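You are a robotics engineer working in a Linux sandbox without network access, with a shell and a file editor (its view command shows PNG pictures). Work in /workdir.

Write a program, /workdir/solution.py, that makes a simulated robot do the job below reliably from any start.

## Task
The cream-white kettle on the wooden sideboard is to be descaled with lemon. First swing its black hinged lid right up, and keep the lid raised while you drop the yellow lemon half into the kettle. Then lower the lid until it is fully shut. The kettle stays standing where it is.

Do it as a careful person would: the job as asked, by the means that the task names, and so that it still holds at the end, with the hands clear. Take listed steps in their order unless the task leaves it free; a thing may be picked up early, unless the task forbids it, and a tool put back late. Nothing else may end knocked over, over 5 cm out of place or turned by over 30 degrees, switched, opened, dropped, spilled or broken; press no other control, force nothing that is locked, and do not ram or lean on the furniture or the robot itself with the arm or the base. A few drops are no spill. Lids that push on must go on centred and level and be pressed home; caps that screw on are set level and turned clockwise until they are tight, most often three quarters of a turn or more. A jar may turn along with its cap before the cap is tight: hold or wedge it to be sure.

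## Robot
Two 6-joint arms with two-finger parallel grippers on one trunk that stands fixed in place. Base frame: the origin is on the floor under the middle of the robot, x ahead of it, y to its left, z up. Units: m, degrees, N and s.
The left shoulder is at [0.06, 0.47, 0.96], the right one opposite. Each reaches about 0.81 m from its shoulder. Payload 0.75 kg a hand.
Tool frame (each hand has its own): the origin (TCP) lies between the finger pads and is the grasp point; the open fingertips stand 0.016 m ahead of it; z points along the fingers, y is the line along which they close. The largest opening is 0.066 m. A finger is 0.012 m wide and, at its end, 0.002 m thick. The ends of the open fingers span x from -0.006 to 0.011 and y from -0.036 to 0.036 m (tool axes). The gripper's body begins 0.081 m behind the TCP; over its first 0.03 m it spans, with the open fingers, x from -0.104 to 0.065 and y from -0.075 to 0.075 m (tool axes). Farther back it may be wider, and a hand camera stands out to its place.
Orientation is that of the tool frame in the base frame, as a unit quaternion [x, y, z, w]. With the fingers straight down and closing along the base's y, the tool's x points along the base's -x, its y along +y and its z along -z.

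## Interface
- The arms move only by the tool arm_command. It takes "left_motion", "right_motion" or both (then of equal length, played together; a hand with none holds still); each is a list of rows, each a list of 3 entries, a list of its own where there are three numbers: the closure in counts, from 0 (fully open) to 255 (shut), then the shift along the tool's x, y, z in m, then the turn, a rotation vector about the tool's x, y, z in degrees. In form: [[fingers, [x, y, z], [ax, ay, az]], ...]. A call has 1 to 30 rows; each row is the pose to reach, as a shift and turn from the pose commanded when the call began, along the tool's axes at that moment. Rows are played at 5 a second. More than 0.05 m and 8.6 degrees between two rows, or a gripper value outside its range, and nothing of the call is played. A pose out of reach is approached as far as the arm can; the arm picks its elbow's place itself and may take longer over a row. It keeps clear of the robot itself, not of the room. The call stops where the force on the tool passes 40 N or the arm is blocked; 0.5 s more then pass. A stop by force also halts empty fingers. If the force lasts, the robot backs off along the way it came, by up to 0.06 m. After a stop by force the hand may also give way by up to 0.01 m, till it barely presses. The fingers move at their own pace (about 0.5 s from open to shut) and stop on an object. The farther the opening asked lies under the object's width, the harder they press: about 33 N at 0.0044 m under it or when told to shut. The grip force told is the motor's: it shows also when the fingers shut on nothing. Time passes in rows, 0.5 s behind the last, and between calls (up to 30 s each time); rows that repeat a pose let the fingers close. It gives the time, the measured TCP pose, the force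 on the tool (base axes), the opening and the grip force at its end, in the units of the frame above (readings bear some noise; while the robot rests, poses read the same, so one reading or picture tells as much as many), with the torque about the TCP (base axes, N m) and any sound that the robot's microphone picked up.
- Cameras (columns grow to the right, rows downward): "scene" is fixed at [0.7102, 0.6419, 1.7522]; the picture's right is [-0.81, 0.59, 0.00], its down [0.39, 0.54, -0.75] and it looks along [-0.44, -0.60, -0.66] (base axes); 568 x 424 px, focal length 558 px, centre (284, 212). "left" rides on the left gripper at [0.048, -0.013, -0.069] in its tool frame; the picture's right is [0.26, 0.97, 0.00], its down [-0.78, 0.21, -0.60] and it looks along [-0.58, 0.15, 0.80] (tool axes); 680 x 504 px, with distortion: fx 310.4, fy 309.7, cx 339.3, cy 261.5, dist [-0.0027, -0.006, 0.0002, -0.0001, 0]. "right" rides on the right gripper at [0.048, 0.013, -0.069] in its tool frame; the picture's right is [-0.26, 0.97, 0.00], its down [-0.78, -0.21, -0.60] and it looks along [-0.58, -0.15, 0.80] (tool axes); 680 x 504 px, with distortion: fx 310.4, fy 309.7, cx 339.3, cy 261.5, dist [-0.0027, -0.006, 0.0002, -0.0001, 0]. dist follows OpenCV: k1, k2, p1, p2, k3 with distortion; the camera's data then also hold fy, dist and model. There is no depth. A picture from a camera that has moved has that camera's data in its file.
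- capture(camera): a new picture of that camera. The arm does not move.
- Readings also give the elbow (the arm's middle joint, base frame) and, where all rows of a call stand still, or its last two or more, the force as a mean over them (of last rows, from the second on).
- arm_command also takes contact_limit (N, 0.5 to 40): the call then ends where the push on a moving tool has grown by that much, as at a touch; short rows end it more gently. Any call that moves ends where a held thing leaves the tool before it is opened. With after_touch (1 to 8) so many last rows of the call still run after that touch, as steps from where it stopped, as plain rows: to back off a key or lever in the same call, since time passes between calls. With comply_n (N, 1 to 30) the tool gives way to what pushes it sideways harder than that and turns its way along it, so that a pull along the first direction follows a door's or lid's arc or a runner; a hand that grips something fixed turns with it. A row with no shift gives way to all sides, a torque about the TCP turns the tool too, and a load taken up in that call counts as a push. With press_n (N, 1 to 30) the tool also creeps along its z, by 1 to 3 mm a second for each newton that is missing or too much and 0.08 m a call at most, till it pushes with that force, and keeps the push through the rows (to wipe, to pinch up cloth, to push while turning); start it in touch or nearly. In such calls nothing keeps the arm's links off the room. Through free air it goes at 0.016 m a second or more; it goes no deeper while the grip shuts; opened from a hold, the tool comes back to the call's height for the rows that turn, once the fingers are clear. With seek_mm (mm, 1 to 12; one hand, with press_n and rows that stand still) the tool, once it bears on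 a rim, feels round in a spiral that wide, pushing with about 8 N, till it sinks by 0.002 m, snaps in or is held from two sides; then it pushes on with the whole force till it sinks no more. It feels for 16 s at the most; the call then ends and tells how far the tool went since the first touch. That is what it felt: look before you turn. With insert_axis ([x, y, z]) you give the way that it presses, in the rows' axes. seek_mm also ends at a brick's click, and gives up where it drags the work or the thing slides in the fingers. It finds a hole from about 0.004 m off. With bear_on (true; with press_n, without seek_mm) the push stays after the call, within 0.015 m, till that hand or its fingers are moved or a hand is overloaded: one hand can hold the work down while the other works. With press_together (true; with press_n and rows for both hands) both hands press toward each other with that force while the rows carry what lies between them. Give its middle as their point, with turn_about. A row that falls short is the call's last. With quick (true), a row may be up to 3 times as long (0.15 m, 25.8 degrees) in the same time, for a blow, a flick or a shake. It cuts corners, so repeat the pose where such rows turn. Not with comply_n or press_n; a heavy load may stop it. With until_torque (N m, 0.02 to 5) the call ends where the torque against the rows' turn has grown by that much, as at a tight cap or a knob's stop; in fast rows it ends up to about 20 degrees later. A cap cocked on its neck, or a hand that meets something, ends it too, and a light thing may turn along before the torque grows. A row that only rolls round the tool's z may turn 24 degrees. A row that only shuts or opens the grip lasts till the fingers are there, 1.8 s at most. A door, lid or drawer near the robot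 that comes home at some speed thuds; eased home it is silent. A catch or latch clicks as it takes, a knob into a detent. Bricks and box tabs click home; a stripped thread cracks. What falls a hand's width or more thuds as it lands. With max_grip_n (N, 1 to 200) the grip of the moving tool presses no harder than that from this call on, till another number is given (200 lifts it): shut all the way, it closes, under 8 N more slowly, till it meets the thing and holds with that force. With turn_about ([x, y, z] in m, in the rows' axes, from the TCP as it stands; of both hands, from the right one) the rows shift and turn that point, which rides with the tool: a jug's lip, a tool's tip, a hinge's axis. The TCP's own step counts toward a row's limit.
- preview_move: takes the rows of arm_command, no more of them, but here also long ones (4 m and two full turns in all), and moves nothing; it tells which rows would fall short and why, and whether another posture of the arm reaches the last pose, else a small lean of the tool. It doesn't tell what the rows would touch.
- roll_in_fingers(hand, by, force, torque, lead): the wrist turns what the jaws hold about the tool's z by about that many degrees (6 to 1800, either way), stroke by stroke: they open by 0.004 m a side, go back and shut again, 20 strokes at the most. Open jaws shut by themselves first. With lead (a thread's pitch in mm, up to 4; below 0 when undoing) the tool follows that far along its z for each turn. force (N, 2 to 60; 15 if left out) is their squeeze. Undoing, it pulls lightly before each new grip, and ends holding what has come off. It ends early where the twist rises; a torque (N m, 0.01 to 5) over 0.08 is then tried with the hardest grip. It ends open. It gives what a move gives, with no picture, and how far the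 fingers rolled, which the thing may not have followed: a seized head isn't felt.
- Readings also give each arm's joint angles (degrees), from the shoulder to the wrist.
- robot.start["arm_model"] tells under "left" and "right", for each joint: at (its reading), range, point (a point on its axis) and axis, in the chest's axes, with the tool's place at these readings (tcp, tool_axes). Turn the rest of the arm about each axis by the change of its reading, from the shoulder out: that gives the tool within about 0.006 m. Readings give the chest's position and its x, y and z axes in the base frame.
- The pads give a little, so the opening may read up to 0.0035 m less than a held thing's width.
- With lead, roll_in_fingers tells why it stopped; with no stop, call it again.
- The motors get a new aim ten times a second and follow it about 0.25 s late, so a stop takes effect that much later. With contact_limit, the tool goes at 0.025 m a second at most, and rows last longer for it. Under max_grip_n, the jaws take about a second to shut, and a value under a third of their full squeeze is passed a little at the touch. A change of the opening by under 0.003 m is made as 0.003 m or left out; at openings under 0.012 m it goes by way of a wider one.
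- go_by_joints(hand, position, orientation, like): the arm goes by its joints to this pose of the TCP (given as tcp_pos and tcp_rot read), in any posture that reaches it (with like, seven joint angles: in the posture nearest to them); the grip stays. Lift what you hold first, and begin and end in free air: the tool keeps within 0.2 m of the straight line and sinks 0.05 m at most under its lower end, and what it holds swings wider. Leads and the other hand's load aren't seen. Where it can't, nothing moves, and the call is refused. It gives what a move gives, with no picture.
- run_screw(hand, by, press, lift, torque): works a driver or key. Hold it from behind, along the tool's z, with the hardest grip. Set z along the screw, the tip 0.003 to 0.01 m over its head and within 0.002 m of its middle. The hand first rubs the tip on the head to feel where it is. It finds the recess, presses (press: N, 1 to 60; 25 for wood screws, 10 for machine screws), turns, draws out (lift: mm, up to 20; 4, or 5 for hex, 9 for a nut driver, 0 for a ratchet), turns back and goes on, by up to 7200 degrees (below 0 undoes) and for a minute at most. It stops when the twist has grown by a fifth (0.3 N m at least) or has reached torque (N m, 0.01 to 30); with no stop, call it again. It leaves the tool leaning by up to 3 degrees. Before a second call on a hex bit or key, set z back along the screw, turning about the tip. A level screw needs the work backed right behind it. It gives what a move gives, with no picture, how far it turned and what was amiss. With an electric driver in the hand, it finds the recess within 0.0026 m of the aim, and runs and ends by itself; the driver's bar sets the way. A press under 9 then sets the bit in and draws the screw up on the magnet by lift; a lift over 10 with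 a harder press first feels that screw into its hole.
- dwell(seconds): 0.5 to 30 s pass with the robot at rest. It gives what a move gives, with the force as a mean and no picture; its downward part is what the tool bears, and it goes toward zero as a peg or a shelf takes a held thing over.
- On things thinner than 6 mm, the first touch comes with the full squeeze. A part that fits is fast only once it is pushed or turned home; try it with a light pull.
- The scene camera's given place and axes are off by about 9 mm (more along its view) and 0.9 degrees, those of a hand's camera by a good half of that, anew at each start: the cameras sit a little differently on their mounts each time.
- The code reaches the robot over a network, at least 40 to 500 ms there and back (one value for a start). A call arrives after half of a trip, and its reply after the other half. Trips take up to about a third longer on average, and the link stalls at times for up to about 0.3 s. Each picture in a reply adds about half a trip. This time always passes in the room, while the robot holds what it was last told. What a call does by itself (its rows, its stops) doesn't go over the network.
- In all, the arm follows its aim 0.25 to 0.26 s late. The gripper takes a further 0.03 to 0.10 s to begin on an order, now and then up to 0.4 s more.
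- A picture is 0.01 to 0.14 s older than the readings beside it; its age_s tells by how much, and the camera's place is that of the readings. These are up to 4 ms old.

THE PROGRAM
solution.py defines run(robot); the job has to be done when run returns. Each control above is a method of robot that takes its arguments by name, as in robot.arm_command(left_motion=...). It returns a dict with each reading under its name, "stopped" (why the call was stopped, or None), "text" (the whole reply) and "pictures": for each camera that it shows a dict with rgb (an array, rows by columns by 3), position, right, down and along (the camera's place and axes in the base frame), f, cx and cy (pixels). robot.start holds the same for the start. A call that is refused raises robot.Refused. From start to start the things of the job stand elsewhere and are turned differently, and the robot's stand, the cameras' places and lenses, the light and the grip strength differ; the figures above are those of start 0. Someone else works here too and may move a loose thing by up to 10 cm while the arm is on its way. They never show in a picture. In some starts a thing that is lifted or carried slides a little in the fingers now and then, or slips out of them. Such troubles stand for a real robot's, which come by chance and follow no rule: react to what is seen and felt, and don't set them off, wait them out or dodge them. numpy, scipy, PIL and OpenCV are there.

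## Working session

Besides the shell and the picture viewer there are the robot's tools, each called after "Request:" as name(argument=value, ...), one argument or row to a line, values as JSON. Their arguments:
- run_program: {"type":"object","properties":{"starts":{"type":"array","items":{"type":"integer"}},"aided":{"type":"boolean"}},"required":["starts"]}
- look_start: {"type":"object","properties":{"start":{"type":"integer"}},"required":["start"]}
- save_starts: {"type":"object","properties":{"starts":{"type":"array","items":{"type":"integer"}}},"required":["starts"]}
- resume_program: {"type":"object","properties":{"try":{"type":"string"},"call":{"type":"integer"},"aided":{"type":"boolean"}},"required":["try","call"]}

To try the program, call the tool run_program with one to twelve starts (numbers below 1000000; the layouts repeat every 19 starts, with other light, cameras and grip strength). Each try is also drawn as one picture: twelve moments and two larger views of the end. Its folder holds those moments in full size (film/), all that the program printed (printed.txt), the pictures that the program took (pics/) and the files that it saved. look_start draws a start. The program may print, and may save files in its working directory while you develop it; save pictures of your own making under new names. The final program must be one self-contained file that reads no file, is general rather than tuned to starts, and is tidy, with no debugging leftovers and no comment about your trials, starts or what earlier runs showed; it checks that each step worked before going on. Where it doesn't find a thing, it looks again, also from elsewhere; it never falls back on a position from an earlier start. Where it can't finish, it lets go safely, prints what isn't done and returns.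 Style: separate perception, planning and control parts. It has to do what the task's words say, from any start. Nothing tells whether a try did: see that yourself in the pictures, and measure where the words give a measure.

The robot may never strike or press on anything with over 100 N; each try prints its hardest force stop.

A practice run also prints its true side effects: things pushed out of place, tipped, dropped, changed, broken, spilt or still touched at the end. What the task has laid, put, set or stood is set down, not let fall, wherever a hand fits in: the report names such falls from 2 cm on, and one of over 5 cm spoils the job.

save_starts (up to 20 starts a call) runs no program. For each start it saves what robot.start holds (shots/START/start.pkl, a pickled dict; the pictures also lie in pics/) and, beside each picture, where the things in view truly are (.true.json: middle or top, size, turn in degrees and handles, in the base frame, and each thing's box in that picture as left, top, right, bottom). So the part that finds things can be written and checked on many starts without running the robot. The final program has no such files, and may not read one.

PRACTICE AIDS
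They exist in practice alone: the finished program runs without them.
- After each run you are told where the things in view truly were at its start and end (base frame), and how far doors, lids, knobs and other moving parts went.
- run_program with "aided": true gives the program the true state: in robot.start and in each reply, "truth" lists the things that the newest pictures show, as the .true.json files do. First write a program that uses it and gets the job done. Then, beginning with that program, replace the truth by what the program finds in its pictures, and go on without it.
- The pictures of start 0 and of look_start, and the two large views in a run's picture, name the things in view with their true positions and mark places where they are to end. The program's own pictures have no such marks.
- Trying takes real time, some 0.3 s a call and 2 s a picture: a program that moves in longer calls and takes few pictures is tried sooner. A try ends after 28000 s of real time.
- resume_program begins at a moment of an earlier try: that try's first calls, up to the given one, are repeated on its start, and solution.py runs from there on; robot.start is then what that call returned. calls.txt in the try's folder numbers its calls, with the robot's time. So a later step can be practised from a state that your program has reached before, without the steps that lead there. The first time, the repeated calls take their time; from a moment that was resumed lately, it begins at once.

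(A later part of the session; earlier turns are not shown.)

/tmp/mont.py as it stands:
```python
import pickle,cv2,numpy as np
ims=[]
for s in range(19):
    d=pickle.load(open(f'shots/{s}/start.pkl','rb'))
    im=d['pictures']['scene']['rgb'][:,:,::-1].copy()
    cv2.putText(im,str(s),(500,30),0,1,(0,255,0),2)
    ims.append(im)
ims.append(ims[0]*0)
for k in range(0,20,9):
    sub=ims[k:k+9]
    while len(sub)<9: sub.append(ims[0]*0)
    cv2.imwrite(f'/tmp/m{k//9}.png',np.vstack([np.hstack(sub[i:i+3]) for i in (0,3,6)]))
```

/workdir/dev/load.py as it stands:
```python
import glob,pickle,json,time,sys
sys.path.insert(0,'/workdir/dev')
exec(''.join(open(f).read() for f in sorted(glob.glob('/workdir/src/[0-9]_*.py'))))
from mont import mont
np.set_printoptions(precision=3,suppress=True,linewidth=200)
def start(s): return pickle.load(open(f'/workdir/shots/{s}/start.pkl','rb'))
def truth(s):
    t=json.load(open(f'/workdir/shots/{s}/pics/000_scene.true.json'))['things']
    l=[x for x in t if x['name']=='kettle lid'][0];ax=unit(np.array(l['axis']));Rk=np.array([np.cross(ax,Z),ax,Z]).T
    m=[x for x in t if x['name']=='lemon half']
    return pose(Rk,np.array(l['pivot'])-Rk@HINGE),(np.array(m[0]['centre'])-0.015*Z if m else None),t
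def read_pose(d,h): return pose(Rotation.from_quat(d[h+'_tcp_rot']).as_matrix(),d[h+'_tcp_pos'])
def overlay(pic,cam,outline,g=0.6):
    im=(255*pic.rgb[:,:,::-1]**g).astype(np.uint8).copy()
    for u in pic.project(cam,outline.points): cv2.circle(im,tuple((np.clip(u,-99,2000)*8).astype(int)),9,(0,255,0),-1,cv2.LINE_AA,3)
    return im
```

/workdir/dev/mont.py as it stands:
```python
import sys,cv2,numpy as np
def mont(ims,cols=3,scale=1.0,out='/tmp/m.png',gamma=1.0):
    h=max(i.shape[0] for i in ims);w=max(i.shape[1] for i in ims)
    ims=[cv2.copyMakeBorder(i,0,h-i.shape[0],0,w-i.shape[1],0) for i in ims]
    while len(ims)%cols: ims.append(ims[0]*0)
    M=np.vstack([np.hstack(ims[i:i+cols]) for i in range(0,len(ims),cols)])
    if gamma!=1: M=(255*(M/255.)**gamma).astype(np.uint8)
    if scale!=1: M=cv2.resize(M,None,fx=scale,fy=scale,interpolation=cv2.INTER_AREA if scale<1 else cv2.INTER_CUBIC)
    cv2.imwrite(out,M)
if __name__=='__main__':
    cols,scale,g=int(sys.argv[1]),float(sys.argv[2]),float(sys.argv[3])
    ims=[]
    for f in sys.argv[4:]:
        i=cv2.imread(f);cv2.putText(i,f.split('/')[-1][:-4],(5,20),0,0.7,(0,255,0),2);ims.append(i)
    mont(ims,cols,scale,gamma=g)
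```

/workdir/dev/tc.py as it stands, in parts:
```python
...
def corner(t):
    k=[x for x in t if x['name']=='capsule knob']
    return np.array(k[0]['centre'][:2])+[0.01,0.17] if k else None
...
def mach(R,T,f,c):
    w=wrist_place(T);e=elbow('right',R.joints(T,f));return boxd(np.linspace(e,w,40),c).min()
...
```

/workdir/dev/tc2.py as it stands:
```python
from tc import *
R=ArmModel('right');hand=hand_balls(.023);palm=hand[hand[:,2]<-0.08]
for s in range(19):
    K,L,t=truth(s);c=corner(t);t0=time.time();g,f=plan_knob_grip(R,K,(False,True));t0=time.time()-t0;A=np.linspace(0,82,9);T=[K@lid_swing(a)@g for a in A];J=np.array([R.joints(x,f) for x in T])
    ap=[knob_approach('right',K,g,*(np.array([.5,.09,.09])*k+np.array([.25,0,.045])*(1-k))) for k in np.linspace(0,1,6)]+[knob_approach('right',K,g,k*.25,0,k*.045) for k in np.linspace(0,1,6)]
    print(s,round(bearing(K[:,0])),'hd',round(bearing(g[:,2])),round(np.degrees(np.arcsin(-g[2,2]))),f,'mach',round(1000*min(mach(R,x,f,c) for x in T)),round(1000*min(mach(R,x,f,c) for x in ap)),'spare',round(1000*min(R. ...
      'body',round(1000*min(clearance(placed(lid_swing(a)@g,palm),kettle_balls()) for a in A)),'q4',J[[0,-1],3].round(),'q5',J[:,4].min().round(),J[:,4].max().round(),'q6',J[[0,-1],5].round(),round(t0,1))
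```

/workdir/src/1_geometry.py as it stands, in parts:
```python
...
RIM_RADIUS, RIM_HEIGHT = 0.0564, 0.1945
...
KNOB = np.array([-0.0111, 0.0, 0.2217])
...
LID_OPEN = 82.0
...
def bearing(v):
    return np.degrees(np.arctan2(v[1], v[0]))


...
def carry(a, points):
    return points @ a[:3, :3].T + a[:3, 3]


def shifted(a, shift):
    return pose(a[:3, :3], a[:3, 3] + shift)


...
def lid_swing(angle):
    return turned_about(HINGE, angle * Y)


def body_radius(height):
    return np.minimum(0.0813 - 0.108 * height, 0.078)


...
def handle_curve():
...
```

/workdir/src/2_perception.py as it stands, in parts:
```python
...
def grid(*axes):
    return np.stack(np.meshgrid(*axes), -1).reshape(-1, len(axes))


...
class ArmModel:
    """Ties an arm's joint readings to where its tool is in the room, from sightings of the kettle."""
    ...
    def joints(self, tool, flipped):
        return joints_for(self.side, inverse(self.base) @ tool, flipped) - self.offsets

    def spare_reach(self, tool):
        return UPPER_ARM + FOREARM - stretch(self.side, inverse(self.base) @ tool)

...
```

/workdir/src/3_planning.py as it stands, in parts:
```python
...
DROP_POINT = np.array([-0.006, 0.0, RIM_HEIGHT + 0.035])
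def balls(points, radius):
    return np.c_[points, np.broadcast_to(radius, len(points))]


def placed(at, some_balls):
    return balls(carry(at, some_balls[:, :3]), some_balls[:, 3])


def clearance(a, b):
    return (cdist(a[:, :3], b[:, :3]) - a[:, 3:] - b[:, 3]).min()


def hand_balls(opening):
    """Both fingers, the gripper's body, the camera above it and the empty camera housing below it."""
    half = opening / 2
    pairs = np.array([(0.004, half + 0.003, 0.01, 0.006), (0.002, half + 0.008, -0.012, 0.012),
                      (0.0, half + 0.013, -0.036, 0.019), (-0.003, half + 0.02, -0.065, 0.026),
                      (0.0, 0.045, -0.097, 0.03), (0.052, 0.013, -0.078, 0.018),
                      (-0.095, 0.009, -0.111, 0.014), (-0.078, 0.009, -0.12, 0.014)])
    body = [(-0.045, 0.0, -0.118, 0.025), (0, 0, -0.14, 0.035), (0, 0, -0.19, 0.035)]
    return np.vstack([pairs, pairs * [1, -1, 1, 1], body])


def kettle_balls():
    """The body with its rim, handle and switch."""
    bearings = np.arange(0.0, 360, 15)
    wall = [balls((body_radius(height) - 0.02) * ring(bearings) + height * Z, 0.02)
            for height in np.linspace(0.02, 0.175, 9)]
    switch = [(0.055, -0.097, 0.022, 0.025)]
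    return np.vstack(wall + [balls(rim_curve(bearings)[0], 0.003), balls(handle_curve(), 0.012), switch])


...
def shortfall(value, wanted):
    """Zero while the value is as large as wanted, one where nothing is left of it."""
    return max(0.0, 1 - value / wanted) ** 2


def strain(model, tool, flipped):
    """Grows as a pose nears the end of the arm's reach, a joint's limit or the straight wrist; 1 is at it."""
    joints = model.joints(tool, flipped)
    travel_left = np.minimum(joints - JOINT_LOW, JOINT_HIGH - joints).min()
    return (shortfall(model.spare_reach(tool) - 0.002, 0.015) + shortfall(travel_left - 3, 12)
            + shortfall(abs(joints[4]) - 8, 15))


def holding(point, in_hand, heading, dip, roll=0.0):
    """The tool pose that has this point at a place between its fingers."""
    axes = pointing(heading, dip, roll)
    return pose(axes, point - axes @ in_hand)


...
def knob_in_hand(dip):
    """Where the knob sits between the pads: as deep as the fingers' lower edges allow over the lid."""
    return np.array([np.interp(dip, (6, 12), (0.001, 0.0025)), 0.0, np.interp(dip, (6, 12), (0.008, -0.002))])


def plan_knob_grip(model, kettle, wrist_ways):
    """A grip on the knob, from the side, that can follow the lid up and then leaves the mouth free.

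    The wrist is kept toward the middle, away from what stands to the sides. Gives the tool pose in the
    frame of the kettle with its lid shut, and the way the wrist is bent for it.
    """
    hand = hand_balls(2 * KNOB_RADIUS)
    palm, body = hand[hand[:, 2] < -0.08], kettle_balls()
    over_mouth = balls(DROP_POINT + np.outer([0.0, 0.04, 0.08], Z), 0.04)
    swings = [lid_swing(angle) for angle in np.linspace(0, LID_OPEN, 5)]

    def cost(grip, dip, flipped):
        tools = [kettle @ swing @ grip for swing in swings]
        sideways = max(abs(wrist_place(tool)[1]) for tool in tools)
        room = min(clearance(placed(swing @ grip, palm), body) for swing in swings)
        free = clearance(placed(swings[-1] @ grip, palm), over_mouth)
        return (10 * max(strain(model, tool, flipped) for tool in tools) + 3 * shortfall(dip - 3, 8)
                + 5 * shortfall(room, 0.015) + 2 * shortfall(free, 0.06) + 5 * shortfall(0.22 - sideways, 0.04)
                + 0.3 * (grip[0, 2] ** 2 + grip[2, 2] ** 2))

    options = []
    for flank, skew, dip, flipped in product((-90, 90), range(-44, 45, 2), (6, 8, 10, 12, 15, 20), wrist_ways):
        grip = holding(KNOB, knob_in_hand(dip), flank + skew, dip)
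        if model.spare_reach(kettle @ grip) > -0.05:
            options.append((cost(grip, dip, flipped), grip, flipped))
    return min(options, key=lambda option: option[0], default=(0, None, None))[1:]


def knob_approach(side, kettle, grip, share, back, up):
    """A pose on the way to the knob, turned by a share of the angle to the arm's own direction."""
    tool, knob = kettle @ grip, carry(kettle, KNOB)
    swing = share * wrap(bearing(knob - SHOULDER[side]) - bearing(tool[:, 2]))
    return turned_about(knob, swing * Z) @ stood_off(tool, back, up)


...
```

View /tmp/m.png

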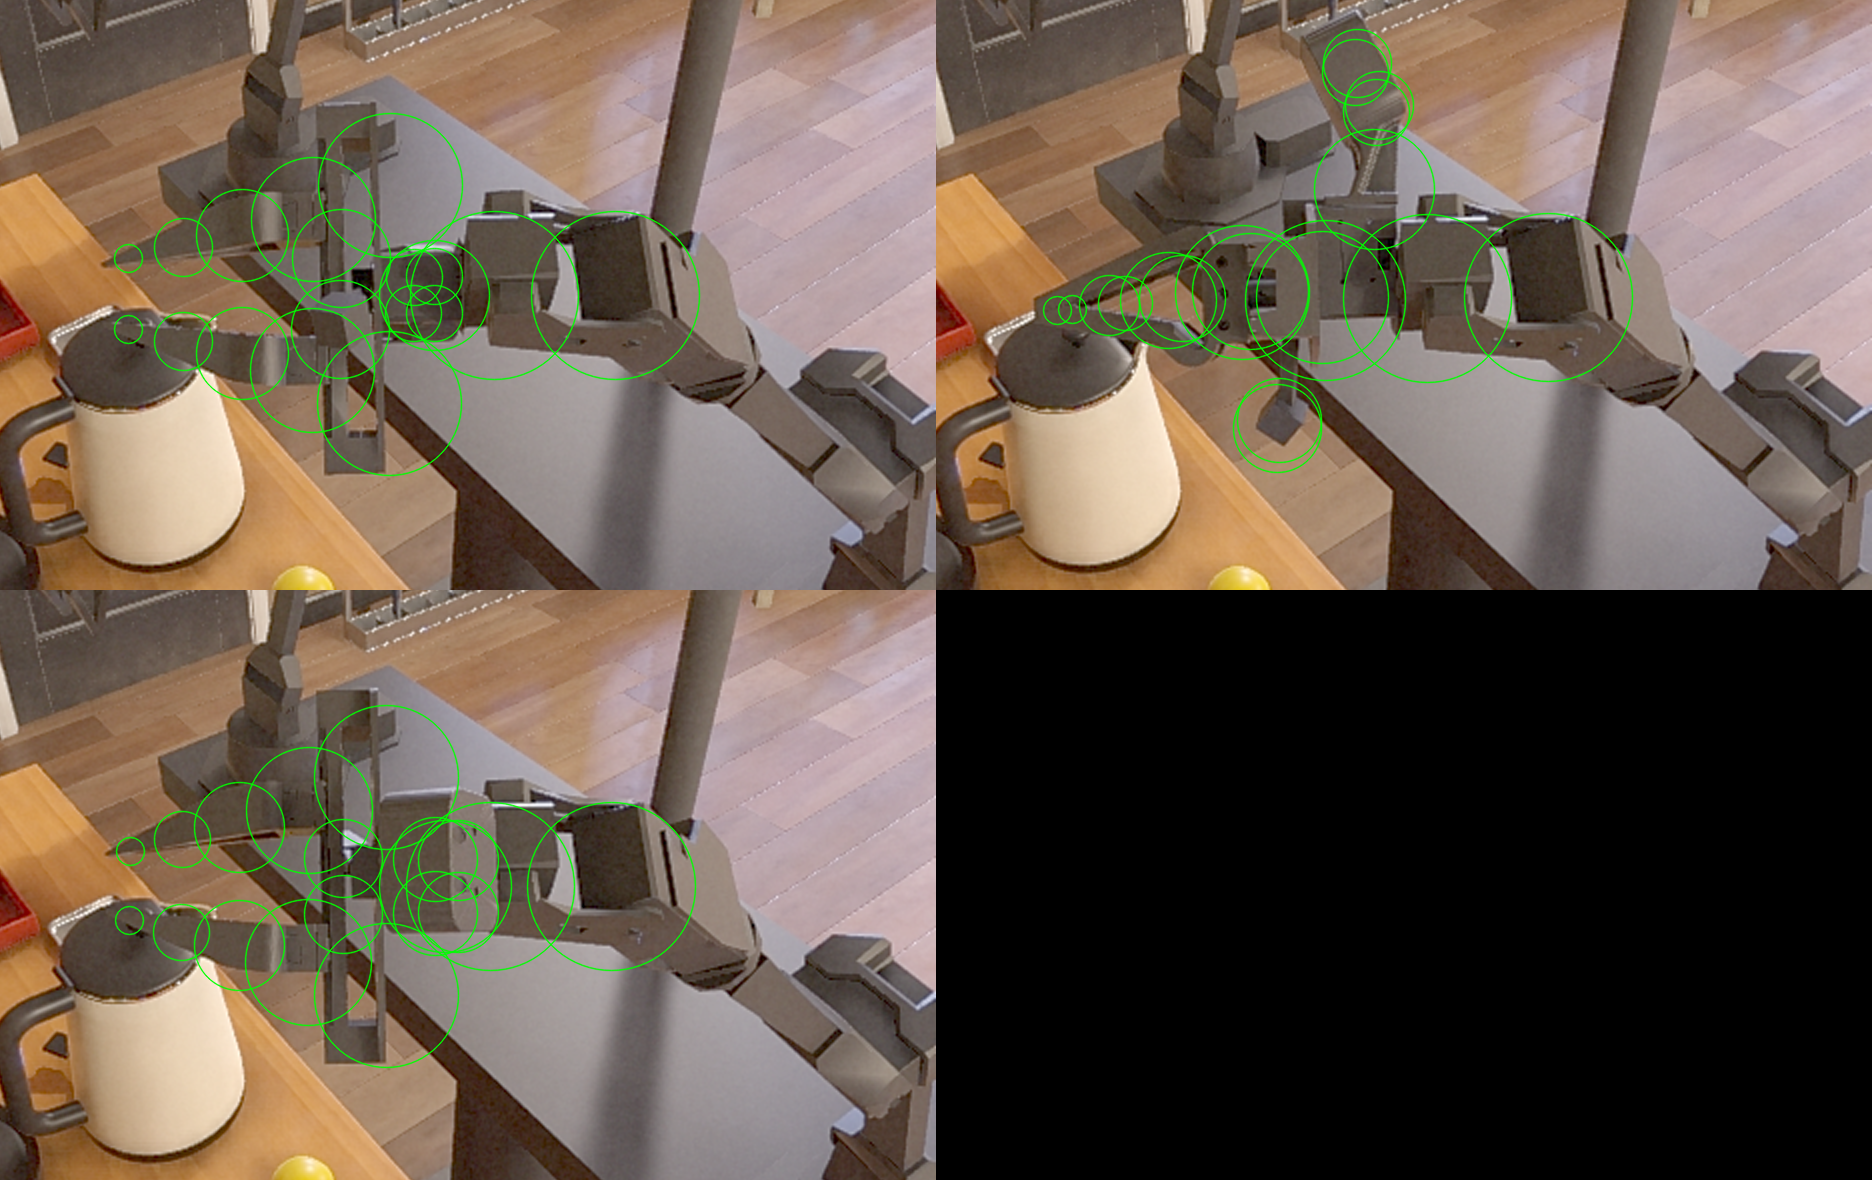

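```bash
cd /workdir/dev; cat > tc3.py <<'E'
from tc import *
R=ArmModel('right');K,L,t=truth(1);c=corner(t)
n=np.array([np.sin(np.radians(25)),0,np.cos(np.radians(25))]);u=np.array([-n[2],0,n[0]]);c0=np.array([-0.0825,0,-0.1046])
a=np.radians(np.arange(0,360,10));sq=np.stack([np.sign(np.cos(a))*0.011+0.01*np.cos(a),np.sign(np.sin(a))*0.011+0.01*np.sin(a)],1)
box=np.vstack([c0+sq[:,:1]*u+sq[:,1:]*Y-d*n for d in (0,0.012,0.023)])
rail=grid(np.linspace(-.02,.018,5),np.linspace(-.074,.074,20),np.linspace(-.098,-.074,4))
H=handle_curve();H=np.vstack([np.linspace(p,q,4) for p,q in zip(H,H[1:])])
def body(P):
    r=np.hypot(P[:,0],P[:,1]);w=np.hypot(np.maximum(r-body_radius(np.minimum(P[:,2],RIM_HEIGHT)),0),np.maximum(P[:,2]-RIM_HEIGHT-.002,0))
    return min(w.min(),cdist(P,H).min()-.011)
A=np.linspace(0,82,15)
for h in (106,112,116,120,122,124,128,132):
  out=[]
  for dip,zk in ((6,.008),(9,.008),(11,.008),(12,.002),(12,-.002),(16,.008),(16,-.002),(20,-.008)):
    g=holding(KNOB,np.array([.002,0,zk]),h,dip);T=[K@lid_swing(a)@g for a in A]
    out.append('%d/%d: m%d d%d r%d s%d'%(dip,zk*1000,1000*min(mach(R,x,False,c) for x in T),1000*min(body(carry(lid_swing(a)@g,box)) for a in A),1000*min(body(carry(lid_swing(a)@g,rail)) for a in A),1000*min(R.spare_reach(x) for x in T)))
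  print(h,' | '.join(out))
E
python3 tc3.py
```

```text
106 6/8: m26 d40 r23 s63 | 9/8: m23 d46 r26 s52 | 11/8: m21 d49 r28 s45 | 12/2: m26 d45 r24 s41 | 12/-2: m29 d41 r21 s40 | 16/8: m18 d57 r34 s28 | 16/-2: m27 d47 r26 s26 | 20/-8: m30 d48 r27 s12
112 6/8: m31 d35 r22 s62 | 9/8: m28 d40 r25 s52 | 11/8: m26 d44 r27 s45 | 12/2: m30 d40 r24 s40 | 12/-2: m34 d36 r21 s39 | 16/8: m23 d52 r33 s27 | 16/-2: m31 d42 r26 s26 | 20/-8: m34 d43 r21 s12
116 6/8: m35 d31 r22 s57 | 9/8: m32 d36 r25 s47 | 11/8: m30 d39 r27 s40 | 12/2: m34 d36 r22 s37 | 12/-2: m37 d32 r19 s36 | 16/8: m27 d47 r27 s24 | 16/-2: m35 d38 r19 s23 | 20/-8: m38 d39 r14 s10
120 6/8: m38 d26 r21 s48 | 9/8: m35 d31 r20 s40 | 11/8: m34 d34 r20 s34 | 12/2: m38 d31 r15 s31 | 12/-2: m41 d27 r12 s31 | 16/8: m31 d42 r19 s18 | 16/-2: m39 d33 r12 s18 | 20/-8: m42 d34 r8 s6
122 6/8: m39 d24 r17 s43 | 9/8: m37 d28 r17 s35 | 11/8: m36 d32 r17 s30 | 12/2: m40 d28 r12 s27 | 12/-2: m43 d25 r9 s27 | 16/8: m33 d39 r16 s15 | 16/-2: m41 d31 r9 s15 | 20/-8: m44 d31 r5 s3
124 6/8: m41 d21 r14 s38 | 9/8: m39 d26 r13 s30 | 11/8: m37 d29 r13 s25 | 12/2: m42 d25 r8 s23 | 12/-2: m45 d22 r5 s23 | 16/8: m35 d36 r12 s11 | 16/-2: m43 d28 r5 s12 | 20/-8: m46 d29 r2 s1
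128 6/8: m44 d15 r6 s26 | 9/8: m42 d19 r6 s20 | 11/8: m41 d22 r5 s15 | 12/2: m46 d19 r1 s14 | 12/-2: m49 d16 r-1 s14 | 16/8: m39 d29 r5 s2 | 16/-2: m47 d22 r-1 s4 | 20/-8: m50 d22 r-4 s-5
132 6/8: m48 d9 r0 s14 | 9/8: m46 d13 r0 s9 | 11/8: m46 d15 r-1 s5 | 12/2: m50 d12 r-5 s4 | 12/-2: m53 d10 r-7 s4 | 16/8: m43 d22 r-1 s-6 | 16/-2: m51 d15 r-7 s-4 | 20/-8: m54 d16 r-9 s-12
```

```bash
cd /workdir/dev; cat >> tc3.py <<'E'
print()
for h in (50,54,58,60,62,66):
  for dip,zk in ((6,.008),(8,.008),(9,.002)):
    g=holding(KNOB,np.array([.002,0,zk]),h,dip);T=[K@lid_swing(a)@g for a in A];J=np.array([R.joints(x,True) for x in T])
    print(h,dip,zk,'m',[round(1000*mach(R,x,False,c)) for x in T[::2]],'s',[round(1000*R.spare_reach(x)) for x in T[::2]],'d%d r%d'%(1000*min(body(carry(lid_swing(a)@g,box)) for a in A),1000*min(body(carry(lid_swing(a)@g,rail)) for a in A)),J[::7,3:].round().tolist(),R.joints(knob_approach('right',K,g,.5,.09,.09),True)[3:].round())
E
python3 tc3.py | tail -18
```

```text
50 6 0.008 m [246, 234, 214, 188, 157, 124, 94, 72] s [220, 192, 159, 123, 86, 50, 16, -15] d53 r32 [[-5.0, -17.0, -175.0], [-150.0, -39.0, -0.0], [-138.0, -90.0, 35.0]] [-98.  -1. -82.]
50 8 0.008 m [246, 232, 211, 184, 152, 120, 91, 69] s [216, 187, 153, 117, 80, 44, 10, -20] d57 r34 [[-6.0, -14.0, -174.0], [-150.0, -42.0, 0.0], [-137.0, -92.0, 34.0]] [-164.   -4.  -16.]
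50 9 0.002 m [243, 229, 208, 182, 151, 120, 93, 72] s [209, 180, 147, 111, 75, 40, 7, -23] d53 r29 [[-7.0, -12.0, -173.0], [-150.0, -44.0, 1.0], [-136.0, -92.0, 34.0]] [-168.   -5.  -12.]
54 6 0.008 m [233, 220, 201, 176, 146, 114, 85, 64] s [219, 192, 160, 126, 91, 56, 24, -6] d53 r32 [[-25.0, -19.0, -157.0], [-140.0, -39.0, -9.0], [-134.0, -88.0, 33.0]] [-92.  -5. -89.]
54 8 0.008 m [232, 219, 198, 172, 141, 110, 81, 61] s [215, 187, 154, 119, 84, 50, 17, -12] d56 r33 [[-30.0, -16.0, -152.0], [-141.0, -42.0, -8.0], [-133.0, -90.0, 33.0]] [-123.   -6.  -57.]
54 9 0.002 m [230, 216, 196, 170, 140, 110, 84, 64] s [208, 180, 148, 114, 79, 46, 14, -14] d52 r29 [[-33.0, -14.0, -149.0], [-142.0, -44.0, -7.0], [-133.0, -90.0, 33.0]] [-133.   -7.  -48.]
58 6 0.008 m [219, 207, 188, 164, 135, 105, 76, 56] s [217, 191, 161, 128, 94, 62, 31, 2] d52 r31 [[-41.0, -22.0, -142.0], [-132.0, -40.0, -18.0], [-130.0, -86.0, 31.0]] [-91. -10. -90.]
58 8 0.008 m [219, 205, 185, 160, 131, 100, 72, 54] s [213, 186, 155, 121, 88, 55, 24, -4] d56 r33 [[-48.0, -19.0, -136.0], [-133.0, -43.0, -16.0], [-129.0, -88.0, 31.0]] [-110.  -10.  -71.]
58 9 0.002 m [217, 203, 183, 158, 129, 100, 75, 57] s [206, 179, 148, 116, 83, 51, 21, -6] d51 r28 [[-51.0, -18.0, -133.0], [-134.0, -44.0, -15.0], [-129.0, -88.0, 31.0]] [-118.  -11.  -64.]
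60 6 0.008 m [212, 200, 182, 158, 130, 100, 72, 53] s [215, 190, 160, 129, 96, 64, 34, 7] d52 r31 [[-48.0, -24.0, -137.0], [-128.0, -41.0, -22.0], [-128.0, -82.0, 28.0]] [-91. -12. -90.]
60 8 0.008 m [212, 198, 179, 154, 125, 95, 68, 50] s [211, 185, 154, 122, 89, 57, 28, 1] d55 r33 [[-54.0, -22.0, -131.0], [-130.0, -44.0, -20.0], [-127.0, -87.0, 30.0]] [-107.  -12.  -74.]
60 9 0.002 m [210, 197, 177, 152, 124, 95, 71, 54] s [204, 178, 148, 116, 84, 53, 24, -2] d51 r28 [[-57.0, -20.0, -127.0], [-131.0, -45.0, -19.0], [-127.0, -87.0, 30.0]] [-113.  -12.  -68.]
62 6 0.008 m [205, 193, 175, 152, 124, 95, 68, 49] s [213, 188, 160, 129, 97, 66, 37, 11] d51 r31 [[-53.0, -26.0, -132.0], [-124.0, -42.0, -25.0], [-126.0, -80.0, 25.0]] [-91. -14. -91.]
62 8 0.008 m [205, 192, 172, 148, 120, 90, 64, 47] s [209, 183, 154, 122, 91, 60, 31, 5] d55 r32 [[-59.0, -24.0, -126.0], [-126.0, -45.0, -23.0], [-125.0, -84.0, 27.0]] [-104.  -14.  -77.]
62 9 0.002 m [203, 190, 170, 146, 119, 91, 67, 50] s [202, 177, 148, 117, 86, 55, 27, 1] d51 r28 [[-62.0, -23.0, -123.0], [-127.0, -46.0, -22.0], [-125.0, -86.0, 29.0]] [-110.  -14.  -72.]
66 6 0.008 m [191, 179, 162, 140, 114, 86, 60, 43] s [208, 185, 158, 129, 99, 70, 43, 18] d51 r30 [[-62.0, -31.0, -125.0], [-117.0, -45.0, -32.0], [-121.0, -77.0, 19.0]] [-91. -18. -91.]
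66 8 0.008 m [191, 178, 159, 136, 109, 81, 57, 41] s [204, 180, 152, 122, 93, 64, 37, 12] d54 r32 [[-67.0, -29.0, -120.0], [-119.0, -47.0, -30.0], [-121.0, -80.0, 21.0]] [-101.  -18.  -81.]
66 9 0.002 m [190, 176, 158, 134, 108, 82, 59, 44] s [198, 173, 146, 117, 87, 59, 33, 9] d50 r27 [[-70.0, -28.0, -117.0], [-120.0, -48.0, -28.0], [-121.0, -81.0, 22.0]] [-106.  -18.  -76.]
```

```bash
cd /workdir && python3 - <<'E'
p='src/3_planning.py';s=open(p).read()
old=s[s.index('def hand_balls'):s.index('def kettle_balls')]
new='''def palm_balls():
    """The gripper behind its fingers: the rail, the camera above it, the housing below it and the wrist."""
    pairs = np.array([(0.008, 0.064, -0.086, 0.016), (-0.01, 0.064, -0.086, 0.016), (0.0, 0.03, -0.088, 0.022),
                      (0.052, 0.013, -0.078, 0.018), (-0.095, 0.009, -0.111, 0.014), (-0.078, 0.009, -0.12, 0.014)])
    middle = [(-0.045, 0.0, -0.118, 0.025), (0.0, 0.0, -0.14, 0.035), (0.0, 0.0, -0.19, 0.04)]
    return np.vstack([pairs, pairs * [1, -1, 1, 1], middle])


def hand_balls(opening):
    finger = np.array([(0.004, 0.003, 0.01, 0.006), (0.002, 0.007, -0.012, 0.012),
                       (-0.002, 0.011, -0.036, 0.019), (-0.004, 0.014, -0.06, 0.024)]) + [0, opening / 2, 0, 0]
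    return np.vstack([finger, finger * [1, -1, 1, 1], palm_balls()])


'''
s=s.replace(old,new)
old=s[s.index('def plan_knob_grip'):s.index('def knob_approach')]
new='''def plan_knob_grip(model, kettle, wrist_ways):
    """A grip on the knob, from the side, that can follow the lid up and then leaves the mouth free.

    The outstretched arm is kept turned toward the middle, away from what stands to the sides.
    Gives the tool pose in the frame of the shut kettle, and the way the wrist is bent for it.
    """
    palm, body = palm_balls(), kettle_balls()
    over_mouth = balls(DROP_POINT + np.outer([0.0, 0.04, 0.08], Z), 0.04)
    swings = [lid_swing(angle) for angle in np.linspace(0, LID_OPEN, 5)]

    def cost(grip, dip, flipped):
        tools = [kettle @ swing @ grip for swing in swings]
        inward = model.joints(tools[-1], flipped)[0]
        room = min(clearance(placed(swing @ grip, palm), body) for swing in swings)
        free = clearance(placed(swings[-1] @ grip, palm), over_mouth)
        return (10 * max(strain(model, tool, flipped) for tool in tools) + 3 * shortfall(dip - 3, 8)
                + 15 * shortfall(room, 0.018) + 2 * shortfall(free, 0.06) + 15 * shortfall(inward - 24, 5)
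                + 0.3 * (grip[0, 2] ** 2 + grip[2, 2] ** 2))

    options = []
    for flank, skew, dip, flipped in product((-90, 90), range(-40, 41, 2), (6, 8, 10, 12, 15), wrist_ways):
        grip = holding(KNOB, knob_in_hand(dip), flank + skew, dip)
        if model.spare_reach(kettle @ grip) > -0.05:
            options.append((cost(grip, dip, flipped), grip, flipped))
    return min(options, key=lambda option: option[0], default=(0, None, None))[1:]


'''
s=s.replace(old,new)
open(p,'w').write(s)
E
cd dev; sed -i 's/hand=hand_balls(.023);palm=hand\[hand\[:,2\]<-0.08\]/palm=palm_balls()/' tc2.py; python3 tc2.py; cat > tc4.py <<'E'
from tc import *
R=ArmModel('right');palm=palm_balls()
for s in (0,1,4,16):
  K0,L,t=truth(s);c0=corner(t)
  for dx,dy in ((-.015,0),(.015,0),(0,-.015),(0,.015),(.012,.012),(-.012,-.012),(.012,-.012),(-.012,.012)):
    K=shifted(K0,[dx,dy,0]);c=c0+[dx,dy];g,f=plan_knob_grip(R,K,(False,True));A=np.linspace(0,82,9);T=[K@lid_swing(a)@g for a in A]
    print(s,dx,dy,'hd',round(bearing(g[:,2])),round(np.degrees(np.arcsin(-g[2,2]))),f,'mach',round(1000*min(mach(R,x,f,c) for x in T)),'spare',round(1000*min(R.spare_reach(x) for x in T)),'body',round(1000*min(clearance(placed(lid_swing(a)@g,palm),kettle_balls()) for a in A)))
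E
python3 tc4.py
```

```text
0 0 hd 108 6 True mach 67 90 spare 0 36 body 27 q4 [-96. -76.] q5 -81.0 -70.0 q6 [-90.  -5.] 0.3
1 0 hd 64 6 True mach 46 198 spare 14 191 body 34 q4 [ -58. -123.] q5 -79.0 -26.0 q6 [-128.   22.] 0.3
2 -87 hd 90 12 False mach 371 415 spare 104 104 body 27 q4 [ -83. -108.] q5 37.0 56.0 q6 [-85.  15.] 0.3
3 -104 hd 110 12 False mach 376 366 spare 19 19 body 26 q4 [ -75. -113.] q5 62.0 76.0 q6 [-101.    9.] 0.2
4 0 hd 118 10 False mach 55 72 spare 32 51 body 18 q4 [ 80. 117.] q5 82.0 91.0 q6 [ 87. 154.] 0.3
5 -93 hd 90 12 False mach 363 377 spare 34 34 body 27 q4 [-77. -95.] q5 57.0 74.0 q6 [-95.   5.] 0.3
6 -92 hd 90 12 False mach 320 343 spare 34 34 body 27 q4 [-77. -97.] q5 52.0 70.0 q6 [-96.   5.] 0.2
7 0 hd 106 6 True mach 119 148 spare 5 42 body 28 q4 [-95. -78.] q5 -70.0 -62.0 q6 [-91.  -8.] 0.3
8 0 hd 90 12 True mach 123 209 spare 54 140 body 27 q4 [-91. -91.] q5 -66.0 -43.0 q6 [-100.   -8.] 0.3
9 0 hd 106 6 True mach 117 147 spare 6 43 body 28 q4 [-95. -77.] q5 -70.0 -62.0 q6 [-91.  -9.] 0.3
10 0 hd 104 6 True mach 119 152 spare 4 47 body 28 q4 [-95. -81.] q5 -67.0 -61.0 q6 [-92.  -5.] 0.3
11 -81 hd 90 12 False mach 450 490 spare 55 55 body 27 q4 [ -78. -105.] q5 32.0 53.0 q6 [-95.  11.] 0.3
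12 -96 hd 106 12 False mach 388 381 spare 18 18 body 26 q4 [ -75. -110.] q5 63.0 73.0 q6 [-101.    9.] 0.2
13 -93 hd 90 12 False mach 341 358 spare 20 20 body 27 q4 [-76. -95.] q5 56.0 74.0 q6 [-99.   3.] 0.2
14 0 hd 90 12 True mach 121 209 spare 25 106 body 27 q4 [-94. -95.] q5 -62.0 -39.0 q6 [-94.  -1.] 0.3
15 0 hd 90 12 True mach 109 187 spare 33 125 body 27 q4 [-93. -93.] q5 -68.0 -45.0 q6 [-98.  -4.] 0.3
16 -1 hd 100 10 True mach 89 144 spare 18 86 body 28 q4 [-97. -83.] q5 -72.0 -64.0 q6 [-95.  -8.] 0.3
17 -109 hd 114 12 False mach 400 389 spare 19 19 body 22 q4 [ -73. -118.] q5 56.0 75.0 q6 [-103.   11.] 0.2
18 -89 hd 90 12 False mach 425 436 spare 59 59 body 27 q4 [-79. -98.] q5 53.0 70.0 q6 [-90.   7.] 0.3
0 -0.015 0 hd 110 6 True mach 68 spare 13 body 27
0 0.015 0 hd 108 6 True mach 67 spare -13 body 27
0 0 -0.015 hd 110 6 True mach 70 spare 7 body 27
0 0 0.015 hd 106 6 True mach 64 spare -6 body 28
0 0.012 0.012 hd 106 6 True mach 65 spare -15 body 28
0 -0.012 -0.012 hd 112 6 True mach 71 spare 15 body 27
0 0.012 -0.012 hd 110 6 True mach 70 spare -5 body 27
0 -0.012 0.012 hd 108 6 True mach 65 spare 5 body 27
1 -0.015 0 hd 62 8 True mach 49 spare 15 body 33
1 0.015 0 hd 124 6 False mach 42 spare 25 body 13
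1 0 -0.015 hd 60 6 True mach 53 spare 11 body 34
1 0 0.015 hd 118 10 False mach 37 spare 34 body 18
1 0.012 0.012 hd 120 8 False mach 39 spare 27 body 17
1 -0.012 -0.012 hd 58 6 True mach 56 spare 15 body 35
1 0.012 -0.012 hd 124 6 False mach 43 spare 32 body 13
1 -0.012 0.012 hd 66 8 True mach 42 spare 16 body 32
4 -0.015 0 hd 70 10 True mach 55 spare 16 body 31
4 0.015 0 hd 120 8 False mach 56 spare 21 body 17
4 0 -0.015 hd 120 8 False mach 57 spare 41 body 17
4 0 0.015 hd 116 12 False mach 52 spare 22 body 18
4 0.012 0.012 hd 118 10 False mach 54 spare 16 body 18
4 -0.012 -0.012 hd 66 8 True mach 60 spare 18 body 32
4 0.012 -0.012 hd 122 8 False mach 59 spare 24 body 14
4 -0.012 0.012 hd 112 12 False mach 48 spare 37 body 25
16 -0.015 0 hd 90 12 True mach 90 spare 17 body 27
16 0.015 0 hd 110 8 True mach 94 spare 14 body 26
16 0 -0.015 hd 118 10 False mach 102 spare 19 body 18
16 0 0.015 hd 98 8 True mach 88 spare 18 body 28
16 0.012 0.012 hd 98 6 True mach 88 spare 17 body 29
16 -0.012 -0.012 hd 108 12 True mach 94 spare 28 body 26
16 0.012 -0.012 hd 116 8 False mach 100 spare 17 body 24
16 -0.012 0.012 hd 106 12 True mach 92 spare 17 body 26
```

```bash
cd /workdir && python3 - <<'E'
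p='src/3_planning.py';s=open(p).read()
s=s.replace("        inward = model.joints(tools[-1], flipped)[0]\n","        outward = sum(shortfall(model.joints(tool, flipped)[0] - 24, 6) for tool in tools)\n")
s=s.replace("15 * shortfall(inward - 24, 5)","25 * outward")
open(p,'w').write(s)
E
cd dev; python3 tc2.py | grep -E '^(0|1|4|7|16|15) '; python3 tc4.py
```

```text
0 0 hd 104 6 True mach 64 93 spare 0 49 body 28 q4 [-95. -80.] q5 -77.0 -70.0 q6 [-93.  -2.] 0.4
1 0 hd 64 6 True mach 46 198 spare 14 191 body 34 q4 [ -58. -123.] q5 -79.0 -26.0 q6 [-128.   22.] 0.4
4 0 hd 68 6 True mach 57 189 spare 13 177 body 33 q4 [ -64. -120.] q5 -75.0 -30.0 q6 [-123.   20.] 0.4
7 0 hd 106 6 True mach 119 148 spare 5 42 body 28 q4 [-95. -78.] q5 -70.0 -62.0 q6 [-91.  -8.] 0.4
15 0 hd 90 12 True mach 109 187 spare 33 125 body 27 q4 [-93. -93.] q5 -68.0 -45.0 q6 [-98.  -4.] 0.4
16 -1 hd 114 10 True mach 98 123 spare 17 42 body 25 q4 [-100.  -67.] q5 -83.0 -75.0 q6 [-90. -20.] 0.4
0 -0.015 0 hd 112 6 True mach 69 spare 12 body 27
0 0.015 0 hd 104 6 True mach 65 spare -13 body 28
0 0 -0.015 hd 90 6 True mach 63 spare -1 body 30
0 0 0.015 hd 106 6 True mach 64 spare -6 body 28
0 0.012 0.012 hd 106 6 True mach 65 spare -15 body 28
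0 -0.012 -0.012 hd 88 6 True mach 63 spare 6 body 31
0 0.012 -0.012 hd 94 6 True mach 63 spare -9 body 29
0 -0.012 0.012 hd 110 6 True mach 67 spare 5 body 27
1 -0.015 0 hd 58 6 True mach 56 spare 13 body 35
1 0.015 0 hd 66 6 True mach 43 spare 6 body 33
1 0 -0.015 hd 60 6 True mach 53 spare 11 body 34
1 0 0.015 hd 68 6 True mach 39 spare 15 body 33
1 0.012 0.012 hd 70 6 True mach 37 spare 11 body 33
1 -0.012 -0.012 hd 56 6 True mach 60 spare 11 body 36
1 0.012 -0.012 hd 62 6 True mach 49 spare 5 body 34
1 -0.012 0.012 hd 62 6 True mach 49 spare 14 body 34
4 -0.015 0 hd 66 8 True mach 60 spare 15 body 32
4 0.015 0 hd 74 6 True mach 50 spare 12 body 32
4 0 -0.015 hd 64 6 True mach 63 spare 12 body 34
4 0 0.015 hd 116 12 False mach 52 spare 22 body 18
4 0.012 0.012 hd 118 10 False mach 54 spare 16 body 18
4 -0.012 -0.012 hd 62 6 True mach 66 spare 16 body 34
4 0.012 -0.012 hd 68 6 True mach 58 spare 9 body 33
4 -0.012 0.012 hd 118 10 False mach 53 spare 36 body 18
16 -0.015 0 hd 104 12 True mach 91 spare 25 body 26
16 0.015 0 hd 116 6 False mach 99 spare 15 body 26
16 0 -0.015 hd 118 10 False mach 102 spare 19 body 18
16 0 0.015 hd 98 8 True mach 88 spare 18 body 28
16 0.012 0.012 hd 112 6 True mach 95 spare 17 body 27
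16 -0.012 -0.012 hd 116 12 False mach 101 spare 24 body 18
16 0.012 -0.012 hd 118 8 False mach 102 spare 13 body 21
16 -0.012 0.012 hd 106 12 True mach 92 spare 17 body 26
```

```bash
cd /workdir && python3 - <<'E'
p='src/3_planning.py';s=open(p).read()
s=s.replace("""    swings = [lid_swing(angle) for angle in np.linspace(0, LID_OPEN, 5)]
""","""    swings = [lid_swing(angle) for angle in np.linspace(0, LID_OPEN - 4, 5)]
""")
s=s.replace("15 * shortfall(room, 0.018)","20 * shortfall(room, 0.022)").replace("[0] - 24, 6)","[0] - 24, 8)")
open(p,'w').write(s)
E
cd dev; python3 tc2.py ; python3 tc4.py
```

```text
0 0 hd 90 6 True mach 62 124 spare -7 93 body 30 q4 [-90. -97.] q5 -71.0 -58.0 q6 [-100.    9.] 0.4
1 0 hd 60 6 True mach 52 212 spare 6 194 body 34 q4 [ -48. -128.] q5 -83.0 -20.0 q6 [-136.   28.] 0.4
2 -87 hd 94 12 False mach 369 410 spare 114 114 body 27 q4 [ -84. -117.] q5 38.0 51.0 q6 [-84.  23.] 0.4
3 -104 hd 110 12 False mach 376 366 spare 19 19 body 26 q4 [ -75. -113.] q5 62.0 76.0 q6 [-101.    9.] 0.3
4 0 hd 64 6 True mach 63 204 spare 6 180 body 34 q4 [ -56. -125.] q5 -79.0 -24.0 q6 [-130.   27.] 0.4
5 -93 hd 94 12 False mach 362 373 spare 46 46 body 27 q4 [ -78. -102.] q5 57.0 69.0 q6 [-93.   9.] 0.3
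6 -92 hd 94 12 False mach 319 338 spare 46 46 body 27 q4 [ -78. -103.] q5 52.0 65.0 q6 [-94.  10.] 0.4
7 0 hd 102 6 True mach 117 154 spare 4 55 body 29 q4 [-94. -83.] q5 -66.0 -61.0 q6 [-93.  -4.] 0.4
8 0 hd 94 12 True mach 122 198 spare 57 135 body 27 q4 [-93. -86.] q5 -67.0 -48.0 q6 [-99. -13.] 0.4
9 0 hd 102 6 True mach 116 152 spare 5 56 body 29 q4 [-94. -82.] q5 -66.0 -62.0 q6 [-93.  -5.] 0.4
10 0 hd 102 6 True mach 119 155 spare 3 53 body 29 q4 [-94. -83.] q5 -66.0 -61.0 q6 [-93.  -3.] 0.4
11 -81 hd 94 12 False mach 449 486 spare 64 64 body 27 q4 [ -79. -116.] q5 33.0 48.0 q6 [-94.  20.] 0.4
12 -96 hd 106 12 False mach 388 381 spare 18 18 body 26 q4 [ -75. -110.] q5 63.0 73.0 q6 [-101.    9.] 0.3
13 -93 hd 94 12 False mach 340 354 spare 32 32 body 27 q4 [ -77. -101.] q5 56.0 69.0 q6 [-96.   8.] 0.4
14 0 hd 94 12 True mach 120 198 spare 29 101 body 27 q4 [-96. -89.] q5 -62.0 -44.0 q6 [-94.  -6.] 0.4
15 0 hd 94 12 True mach 108 177 spare 37 120 body 27 q4 [-95. -88.] q5 -68.0 -50.0 q6 [-97.  -8.] 0.4
16 -1 hd 76 6 True mach 97 214 spare 8 143 body 32 q4 [ -74. -113.] q5 -70.0 -36.0 q6 [-114.   18.] 0.4
17 -109 hd 114 12 False mach 400 389 spare 19 19 body 22 q4 [ -73. -118.] q5 56.0 75.0 q6 [-103.   11.] 0.2
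18 -89 hd 94 12 False mach 425 434 spare 70 70 body 27 q4 [ -80. -105.] q5 54.0 65.0 q6 [-89.  12.] 0.4
0 -0.015 0 hd 86 6 True mach 63 spare 2 body 31
0 0.015 0 hd 92 6 True mach 62 spare -18 body 30
0 0 -0.015 hd 82 6 True mach 66 spare -9 body 31
0 0 0.015 hd 98 6 True mach 61 spare -8 body 29
0 0.012 0.012 hd 96 6 True mach 61 spare -18 body 29
0 -0.012 -0.012 hd 82 6 True mach 66 spare -1 body 31
0 0.012 -0.012 hd 86 6 True mach 64 spare -16 body 31
0 -0.012 0.012 hd 96 6 True mach 61 spare 2 body 29
1 -0.015 0 hd 58 8 True mach 56 spare 7 body 34
1 0.015 0 hd 64 6 True mach 46 spare 2 body 34
1 0 -0.015 hd 56 6 True mach 60 spare 3 body 36
1 0 0.015 hd 62 6 True mach 49 spare 4 body 34
1 0.012 0.012 hd 66 6 True mach 43 spare 4 body 33
1 -0.012 -0.012 hd 54 8 True mach 64 spare 1 body 34
1 0.012 -0.012 hd 58 6 True mach 57 spare -3 body 35
1 -0.012 0.012 hd 62 8 True mach 49 spare 8 body 33
4 -0.015 0 hd 62 8 True mach 65 spare 7 body 33
4 0.015 0 hd 70 6 True mach 55 spare 5 body 33
4 0 -0.015 hd 60 6 True mach 70 spare 4 body 34
4 0 0.015 hd 68 6 True mach 57 spare 7 body 33
4 0.012 0.012 hd 72 6 True mach 52 spare 6 body 33
4 -0.012 -0.012 hd 60 8 True mach 69 spare 6 body 33
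4 0.012 -0.012 hd 64 6 True mach 64 spare 1 body 34
4 -0.012 0.012 hd 66 8 True mach 59 spare 8 body 32
16 -0.015 0 hd 74 8 True mach 99 spare 10 body 31
16 0.015 0 hd 84 6 True mach 90 spare 8 body 31
16 0 -0.015 hd 72 6 True mach 101 spare 8 body 33
16 0 0.015 hd 114 8 False mach 97 spare 16 body 27
16 0.012 0.012 hd 90 6 True mach 88 spare 11 body 30
16 -0.012 -0.012 hd 72 8 True mach 101 spare 10 body 32
16 0.012 -0.012 hd 78 6 True mach 95 spare 7 body 32
16 -0.012 0.012 hd 116 10 False mach 98 spare 19 body 21
```

```bash
cd /workdir && sed -i 's/LID_OPEN - 4, 5)\]/LID_OPEN - 2, 5)]/; s/\[0\] - 24, 8)/[0] - 25, 5)/' src/3_planning.py; cd dev; python3 tc2.py | grep -E '^(0|1|4|7|16|15) ' ; python3 tc4.py
```

```text
0 0 hd 96 6 True mach 62 108 spare -3 75 body 29 q4 [-92. -90.] q5 -71.0 -65.0 q6 [-97.   5.] 0.4
1 0 hd 60 6 True mach 52 212 spare 6 194 body 34 q4 [ -48. -128.] q5 -83.0 -20.0 q6 [-136.   28.] 0.4
4 0 hd 66 6 True mach 60 196 spare 10 178 body 33 q4 [ -60. -122.] q5 -77.0 -27.0 q6 [-126.   23.] 0.4
7 0 hd 104 6 True mach 118 151 spare 5 49 body 28 q4 [-95. -80.] q5 -68.0 -62.0 q6 [-92.  -6.] 0.4
15 0 hd 90 12 True mach 109 187 spare 33 125 body 27 q4 [-93. -93.] q5 -68.0 -45.0 q6 [-98.  -4.] 0.4
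16 -1 hd 114 10 False mach 98 123 spare 17 42 body 25 q4 [ 80. 113.] q5 75.0 83.0 q6 [ 90. 160.] 0.4
0 -0.015 0 hd 92 6 True mach 61 spare 7 body 30
0 0.015 0 hd 96 6 True mach 62 spare -16 body 29
0 0 -0.015 hd 84 6 True mach 65 spare -7 body 31
0 0 0.015 hd 104 6 True mach 63 spare -6 body 28
0 0.012 0.012 hd 102 6 True mach 63 spare -16 body 29
0 -0.012 -0.012 hd 84 6 True mach 65 spare 2 body 31
0 0.012 -0.012 hd 86 6 True mach 64 spare -16 body 31
0 -0.012 0.012 hd 108 6 True mach 65 spare 5 body 27
1 -0.015 0 hd 58 8 True mach 56 spare 7 body 34
1 0.015 0 hd 64 6 True mach 46 spare 2 body 34
1 0 -0.015 hd 56 6 True mach 60 spare 3 body 36
1 0 0.015 hd 64 6 True mach 45 spare 8 body 34
1 0.012 0.012 hd 68 6 True mach 40 spare 7 body 33
1 -0.012 -0.012 hd 54 6 True mach 64 spare 7 body 35
1 0.012 -0.012 hd 60 6 True mach 53 spare 1 body 34
1 -0.012 0.012 hd 60 6 True mach 52 spare 10 body 34
4 -0.015 0 hd 64 8 True mach 62 spare 11 body 32
4 0.015 0 hd 72 6 True mach 52 spare 9 body 33
4 0 -0.015 hd 62 6 True mach 67 spare 8 body 34
4 0 0.015 hd 70 6 True mach 54 spare 11 body 33
4 0.012 0.012 hd 74 6 True mach 50 spare 9 body 32
4 -0.012 -0.012 hd 60 6 True mach 69 spare 11 body 34
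4 0.012 -0.012 hd 66 6 True mach 61 spare 5 body 33
4 -0.012 0.012 hd 72 10 True mach 52 spare 12 body 31
16 -0.015 0 hd 88 12 True mach 90 spare 15 body 28
16 0.015 0 hd 116 6 False mach 99 spare 15 body 26
16 0 -0.015 hd 74 6 True mach 99 spare 12 body 32
16 0 0.015 hd 94 8 True mach 88 spare 15 body 28
16 0.012 0.012 hd 112 6 False mach 95 spare 17 body 27
16 -0.012 -0.012 hd 116 10 False mach 100 spare 30 body 21
16 0.012 -0.012 hd 80 6 True mach 93 spare 10 body 31
16 -0.012 0.012 hd 102 12 True mach 90 spare 16 body 26
```

```bash
cd /workdir/dev; python3 - <<'E'
from load import *
log=pickle.load(open('/workdir/runs/005_start0/log.pkl','rb'))
for i,(n,kw,r) in enumerate(log):
    if n=='arm_command' and i>18: print(i,[k for k in kw],r.get('left_grasp_force'),r.get('right_grasp_force'),r.get('left_grip_width'),r.get('right_force'),r['time'],r.get('heard'))
print(log[-1][2].keys())
E
```

```text
20 ['right_motion'] 0.0 32.4 0.066 [-5.0, -5.2, -0.5] 36.9 None
22 ['right_motion'] 0.0 32.8 0.066 [-29.6, -17.2, -7.9] 39.3 None
24 ['right_motion'] 0.1 33.0 0.066 [-28.1, -15.5, -6.4] 41.7 None
26 ['right_motion'] 0.1 32.9 0.066 [-28.3, -15.2, -4.9] 44.2 None
28 ['right_motion'] 0.1 33.5 0.066 [-29.2, -13.8, -5.0] 46.5 None
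30 ['left_motion'] 0.0 33.4 0.066 [6.0, 5.6, 4.2] 51.8 None
31 ['left_motion'] 0.1 32.7 0.066 [4.6, 3.8, 3.4] 54.4 None
32 ['left_motion'] 0.1 33.3 0.066 [4.4, 4.5, 4.5] 55.6 None
33 ['left_motion'] 0.0 32.1 0.066 [3.8, 4.4, 3.9] 56.8 None
34 ['left_motion'] 0.0 33.0 0.066 [2.3, 3.8, 3.9] 58.0 None
35 ['left_motion'] 0.1 33.4 0.066 [2.4, 2.0, 2.6] 59.2 None
36 ['left_motion'] 0.1 33.0 0.066 [3.2, 3.8, 3.9] 60.2 None
38 ['left_motion'] 0.1 32.9 0.066 [1.1, 3.0, 3.2] 65.7 None
40 ['left_motion'] 0.0 33.3 0.066 [0.7, 2.2, 3.4] 69.1 None
42 ['left_motion'] 0.0 33.4 0.066 [1.5, 1.9, 3.5] 71.8 None
43 ['left_motion'] 0.1 33.3 0.066 [1.3, 2.1, 3.5] 73.0 None
44 ['left_motion'] 0.0 33.4 0.066 [-0.1, 1.8, 1.9] 74.0 None
46 ['left_motion'] 0.1 32.5 0.066 [0.5, 1.0, 2.2] 76.0 None
48 ['left_motion', 'max_grip_n'] 10.1 33.2 0.0538 [-0.6, 2.3, 2.2] 78.7 None
49 ['left_motion'] 9.5 32.9 0.0538 [-0.7, 1.4, 2.2] 81.5 None
51 ['left_motion'] 9.6 32.9 0.0538 [-1.5, 1.4, 3.8] 84.3 None
52 ['left_motion'] 9.6 32.7 0.0538 [0.0, 2.3, 1.0] 89.1 None
53 ['left_motion'] 9.8 33.2 0.0538 [-0.8, 1.4, 3.0] 90.0 None
54 ['left_motion'] 9.4 33.3 0.0538 [-0.5, 1.7, 2.1] 92.0 None
55 ['left_motion'] 9.6 33.5 0.0538 [-0.6, 1.5, 2.1] 93.0 None
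57 ['left_motion'] 0.0 32.7 0.0658 [-0.7, 1.2, 1.9] 94.8 thud
59 ['left_motion'] 0.0 32.8 0.0658 [-1.0, 0.6, 2.1] 97.8 None
60 ['right_motion'] 0.0 32.8 0.0658 [20.4, 12.2, -0.3] 99.8 None
62 ['right_motion'] 0.1 32.9 0.0658 [29.9, 16.5, 2.2] 102.2 None
64 ['right_motion'] 0.0 33.0 0.0658 [32.0, 16.2, 3.2] 104.6 None
66 ['right_motion'] 0.2 32.5 0.0658 [28.3, 15.7, 2.6] 107.0 None
68 ['right_motion'] 0.0 33.0 0.0658 [25.2, 11.6, 1.8] 109.5 None
70 ['right_motion'] 0.1 32.9 0.0658 [24.6, 10.9, 2.9] 111.9 None
72 ['right_motion'] 0.2 0.1 0.0658 [-5.6, -3.7, -1.9] 114.7 None
73 ['right_motion'] 0.1 0.0 0.0658 [20.9, 10.9, 4.0] 116.7 None
74 ['right_motion'] 0.0 0.0 0.0658 [13.9, 6.8, 3.2] 119.1 None
dict_keys(['stopped', 'text', 'taken', 'pictures'])
```

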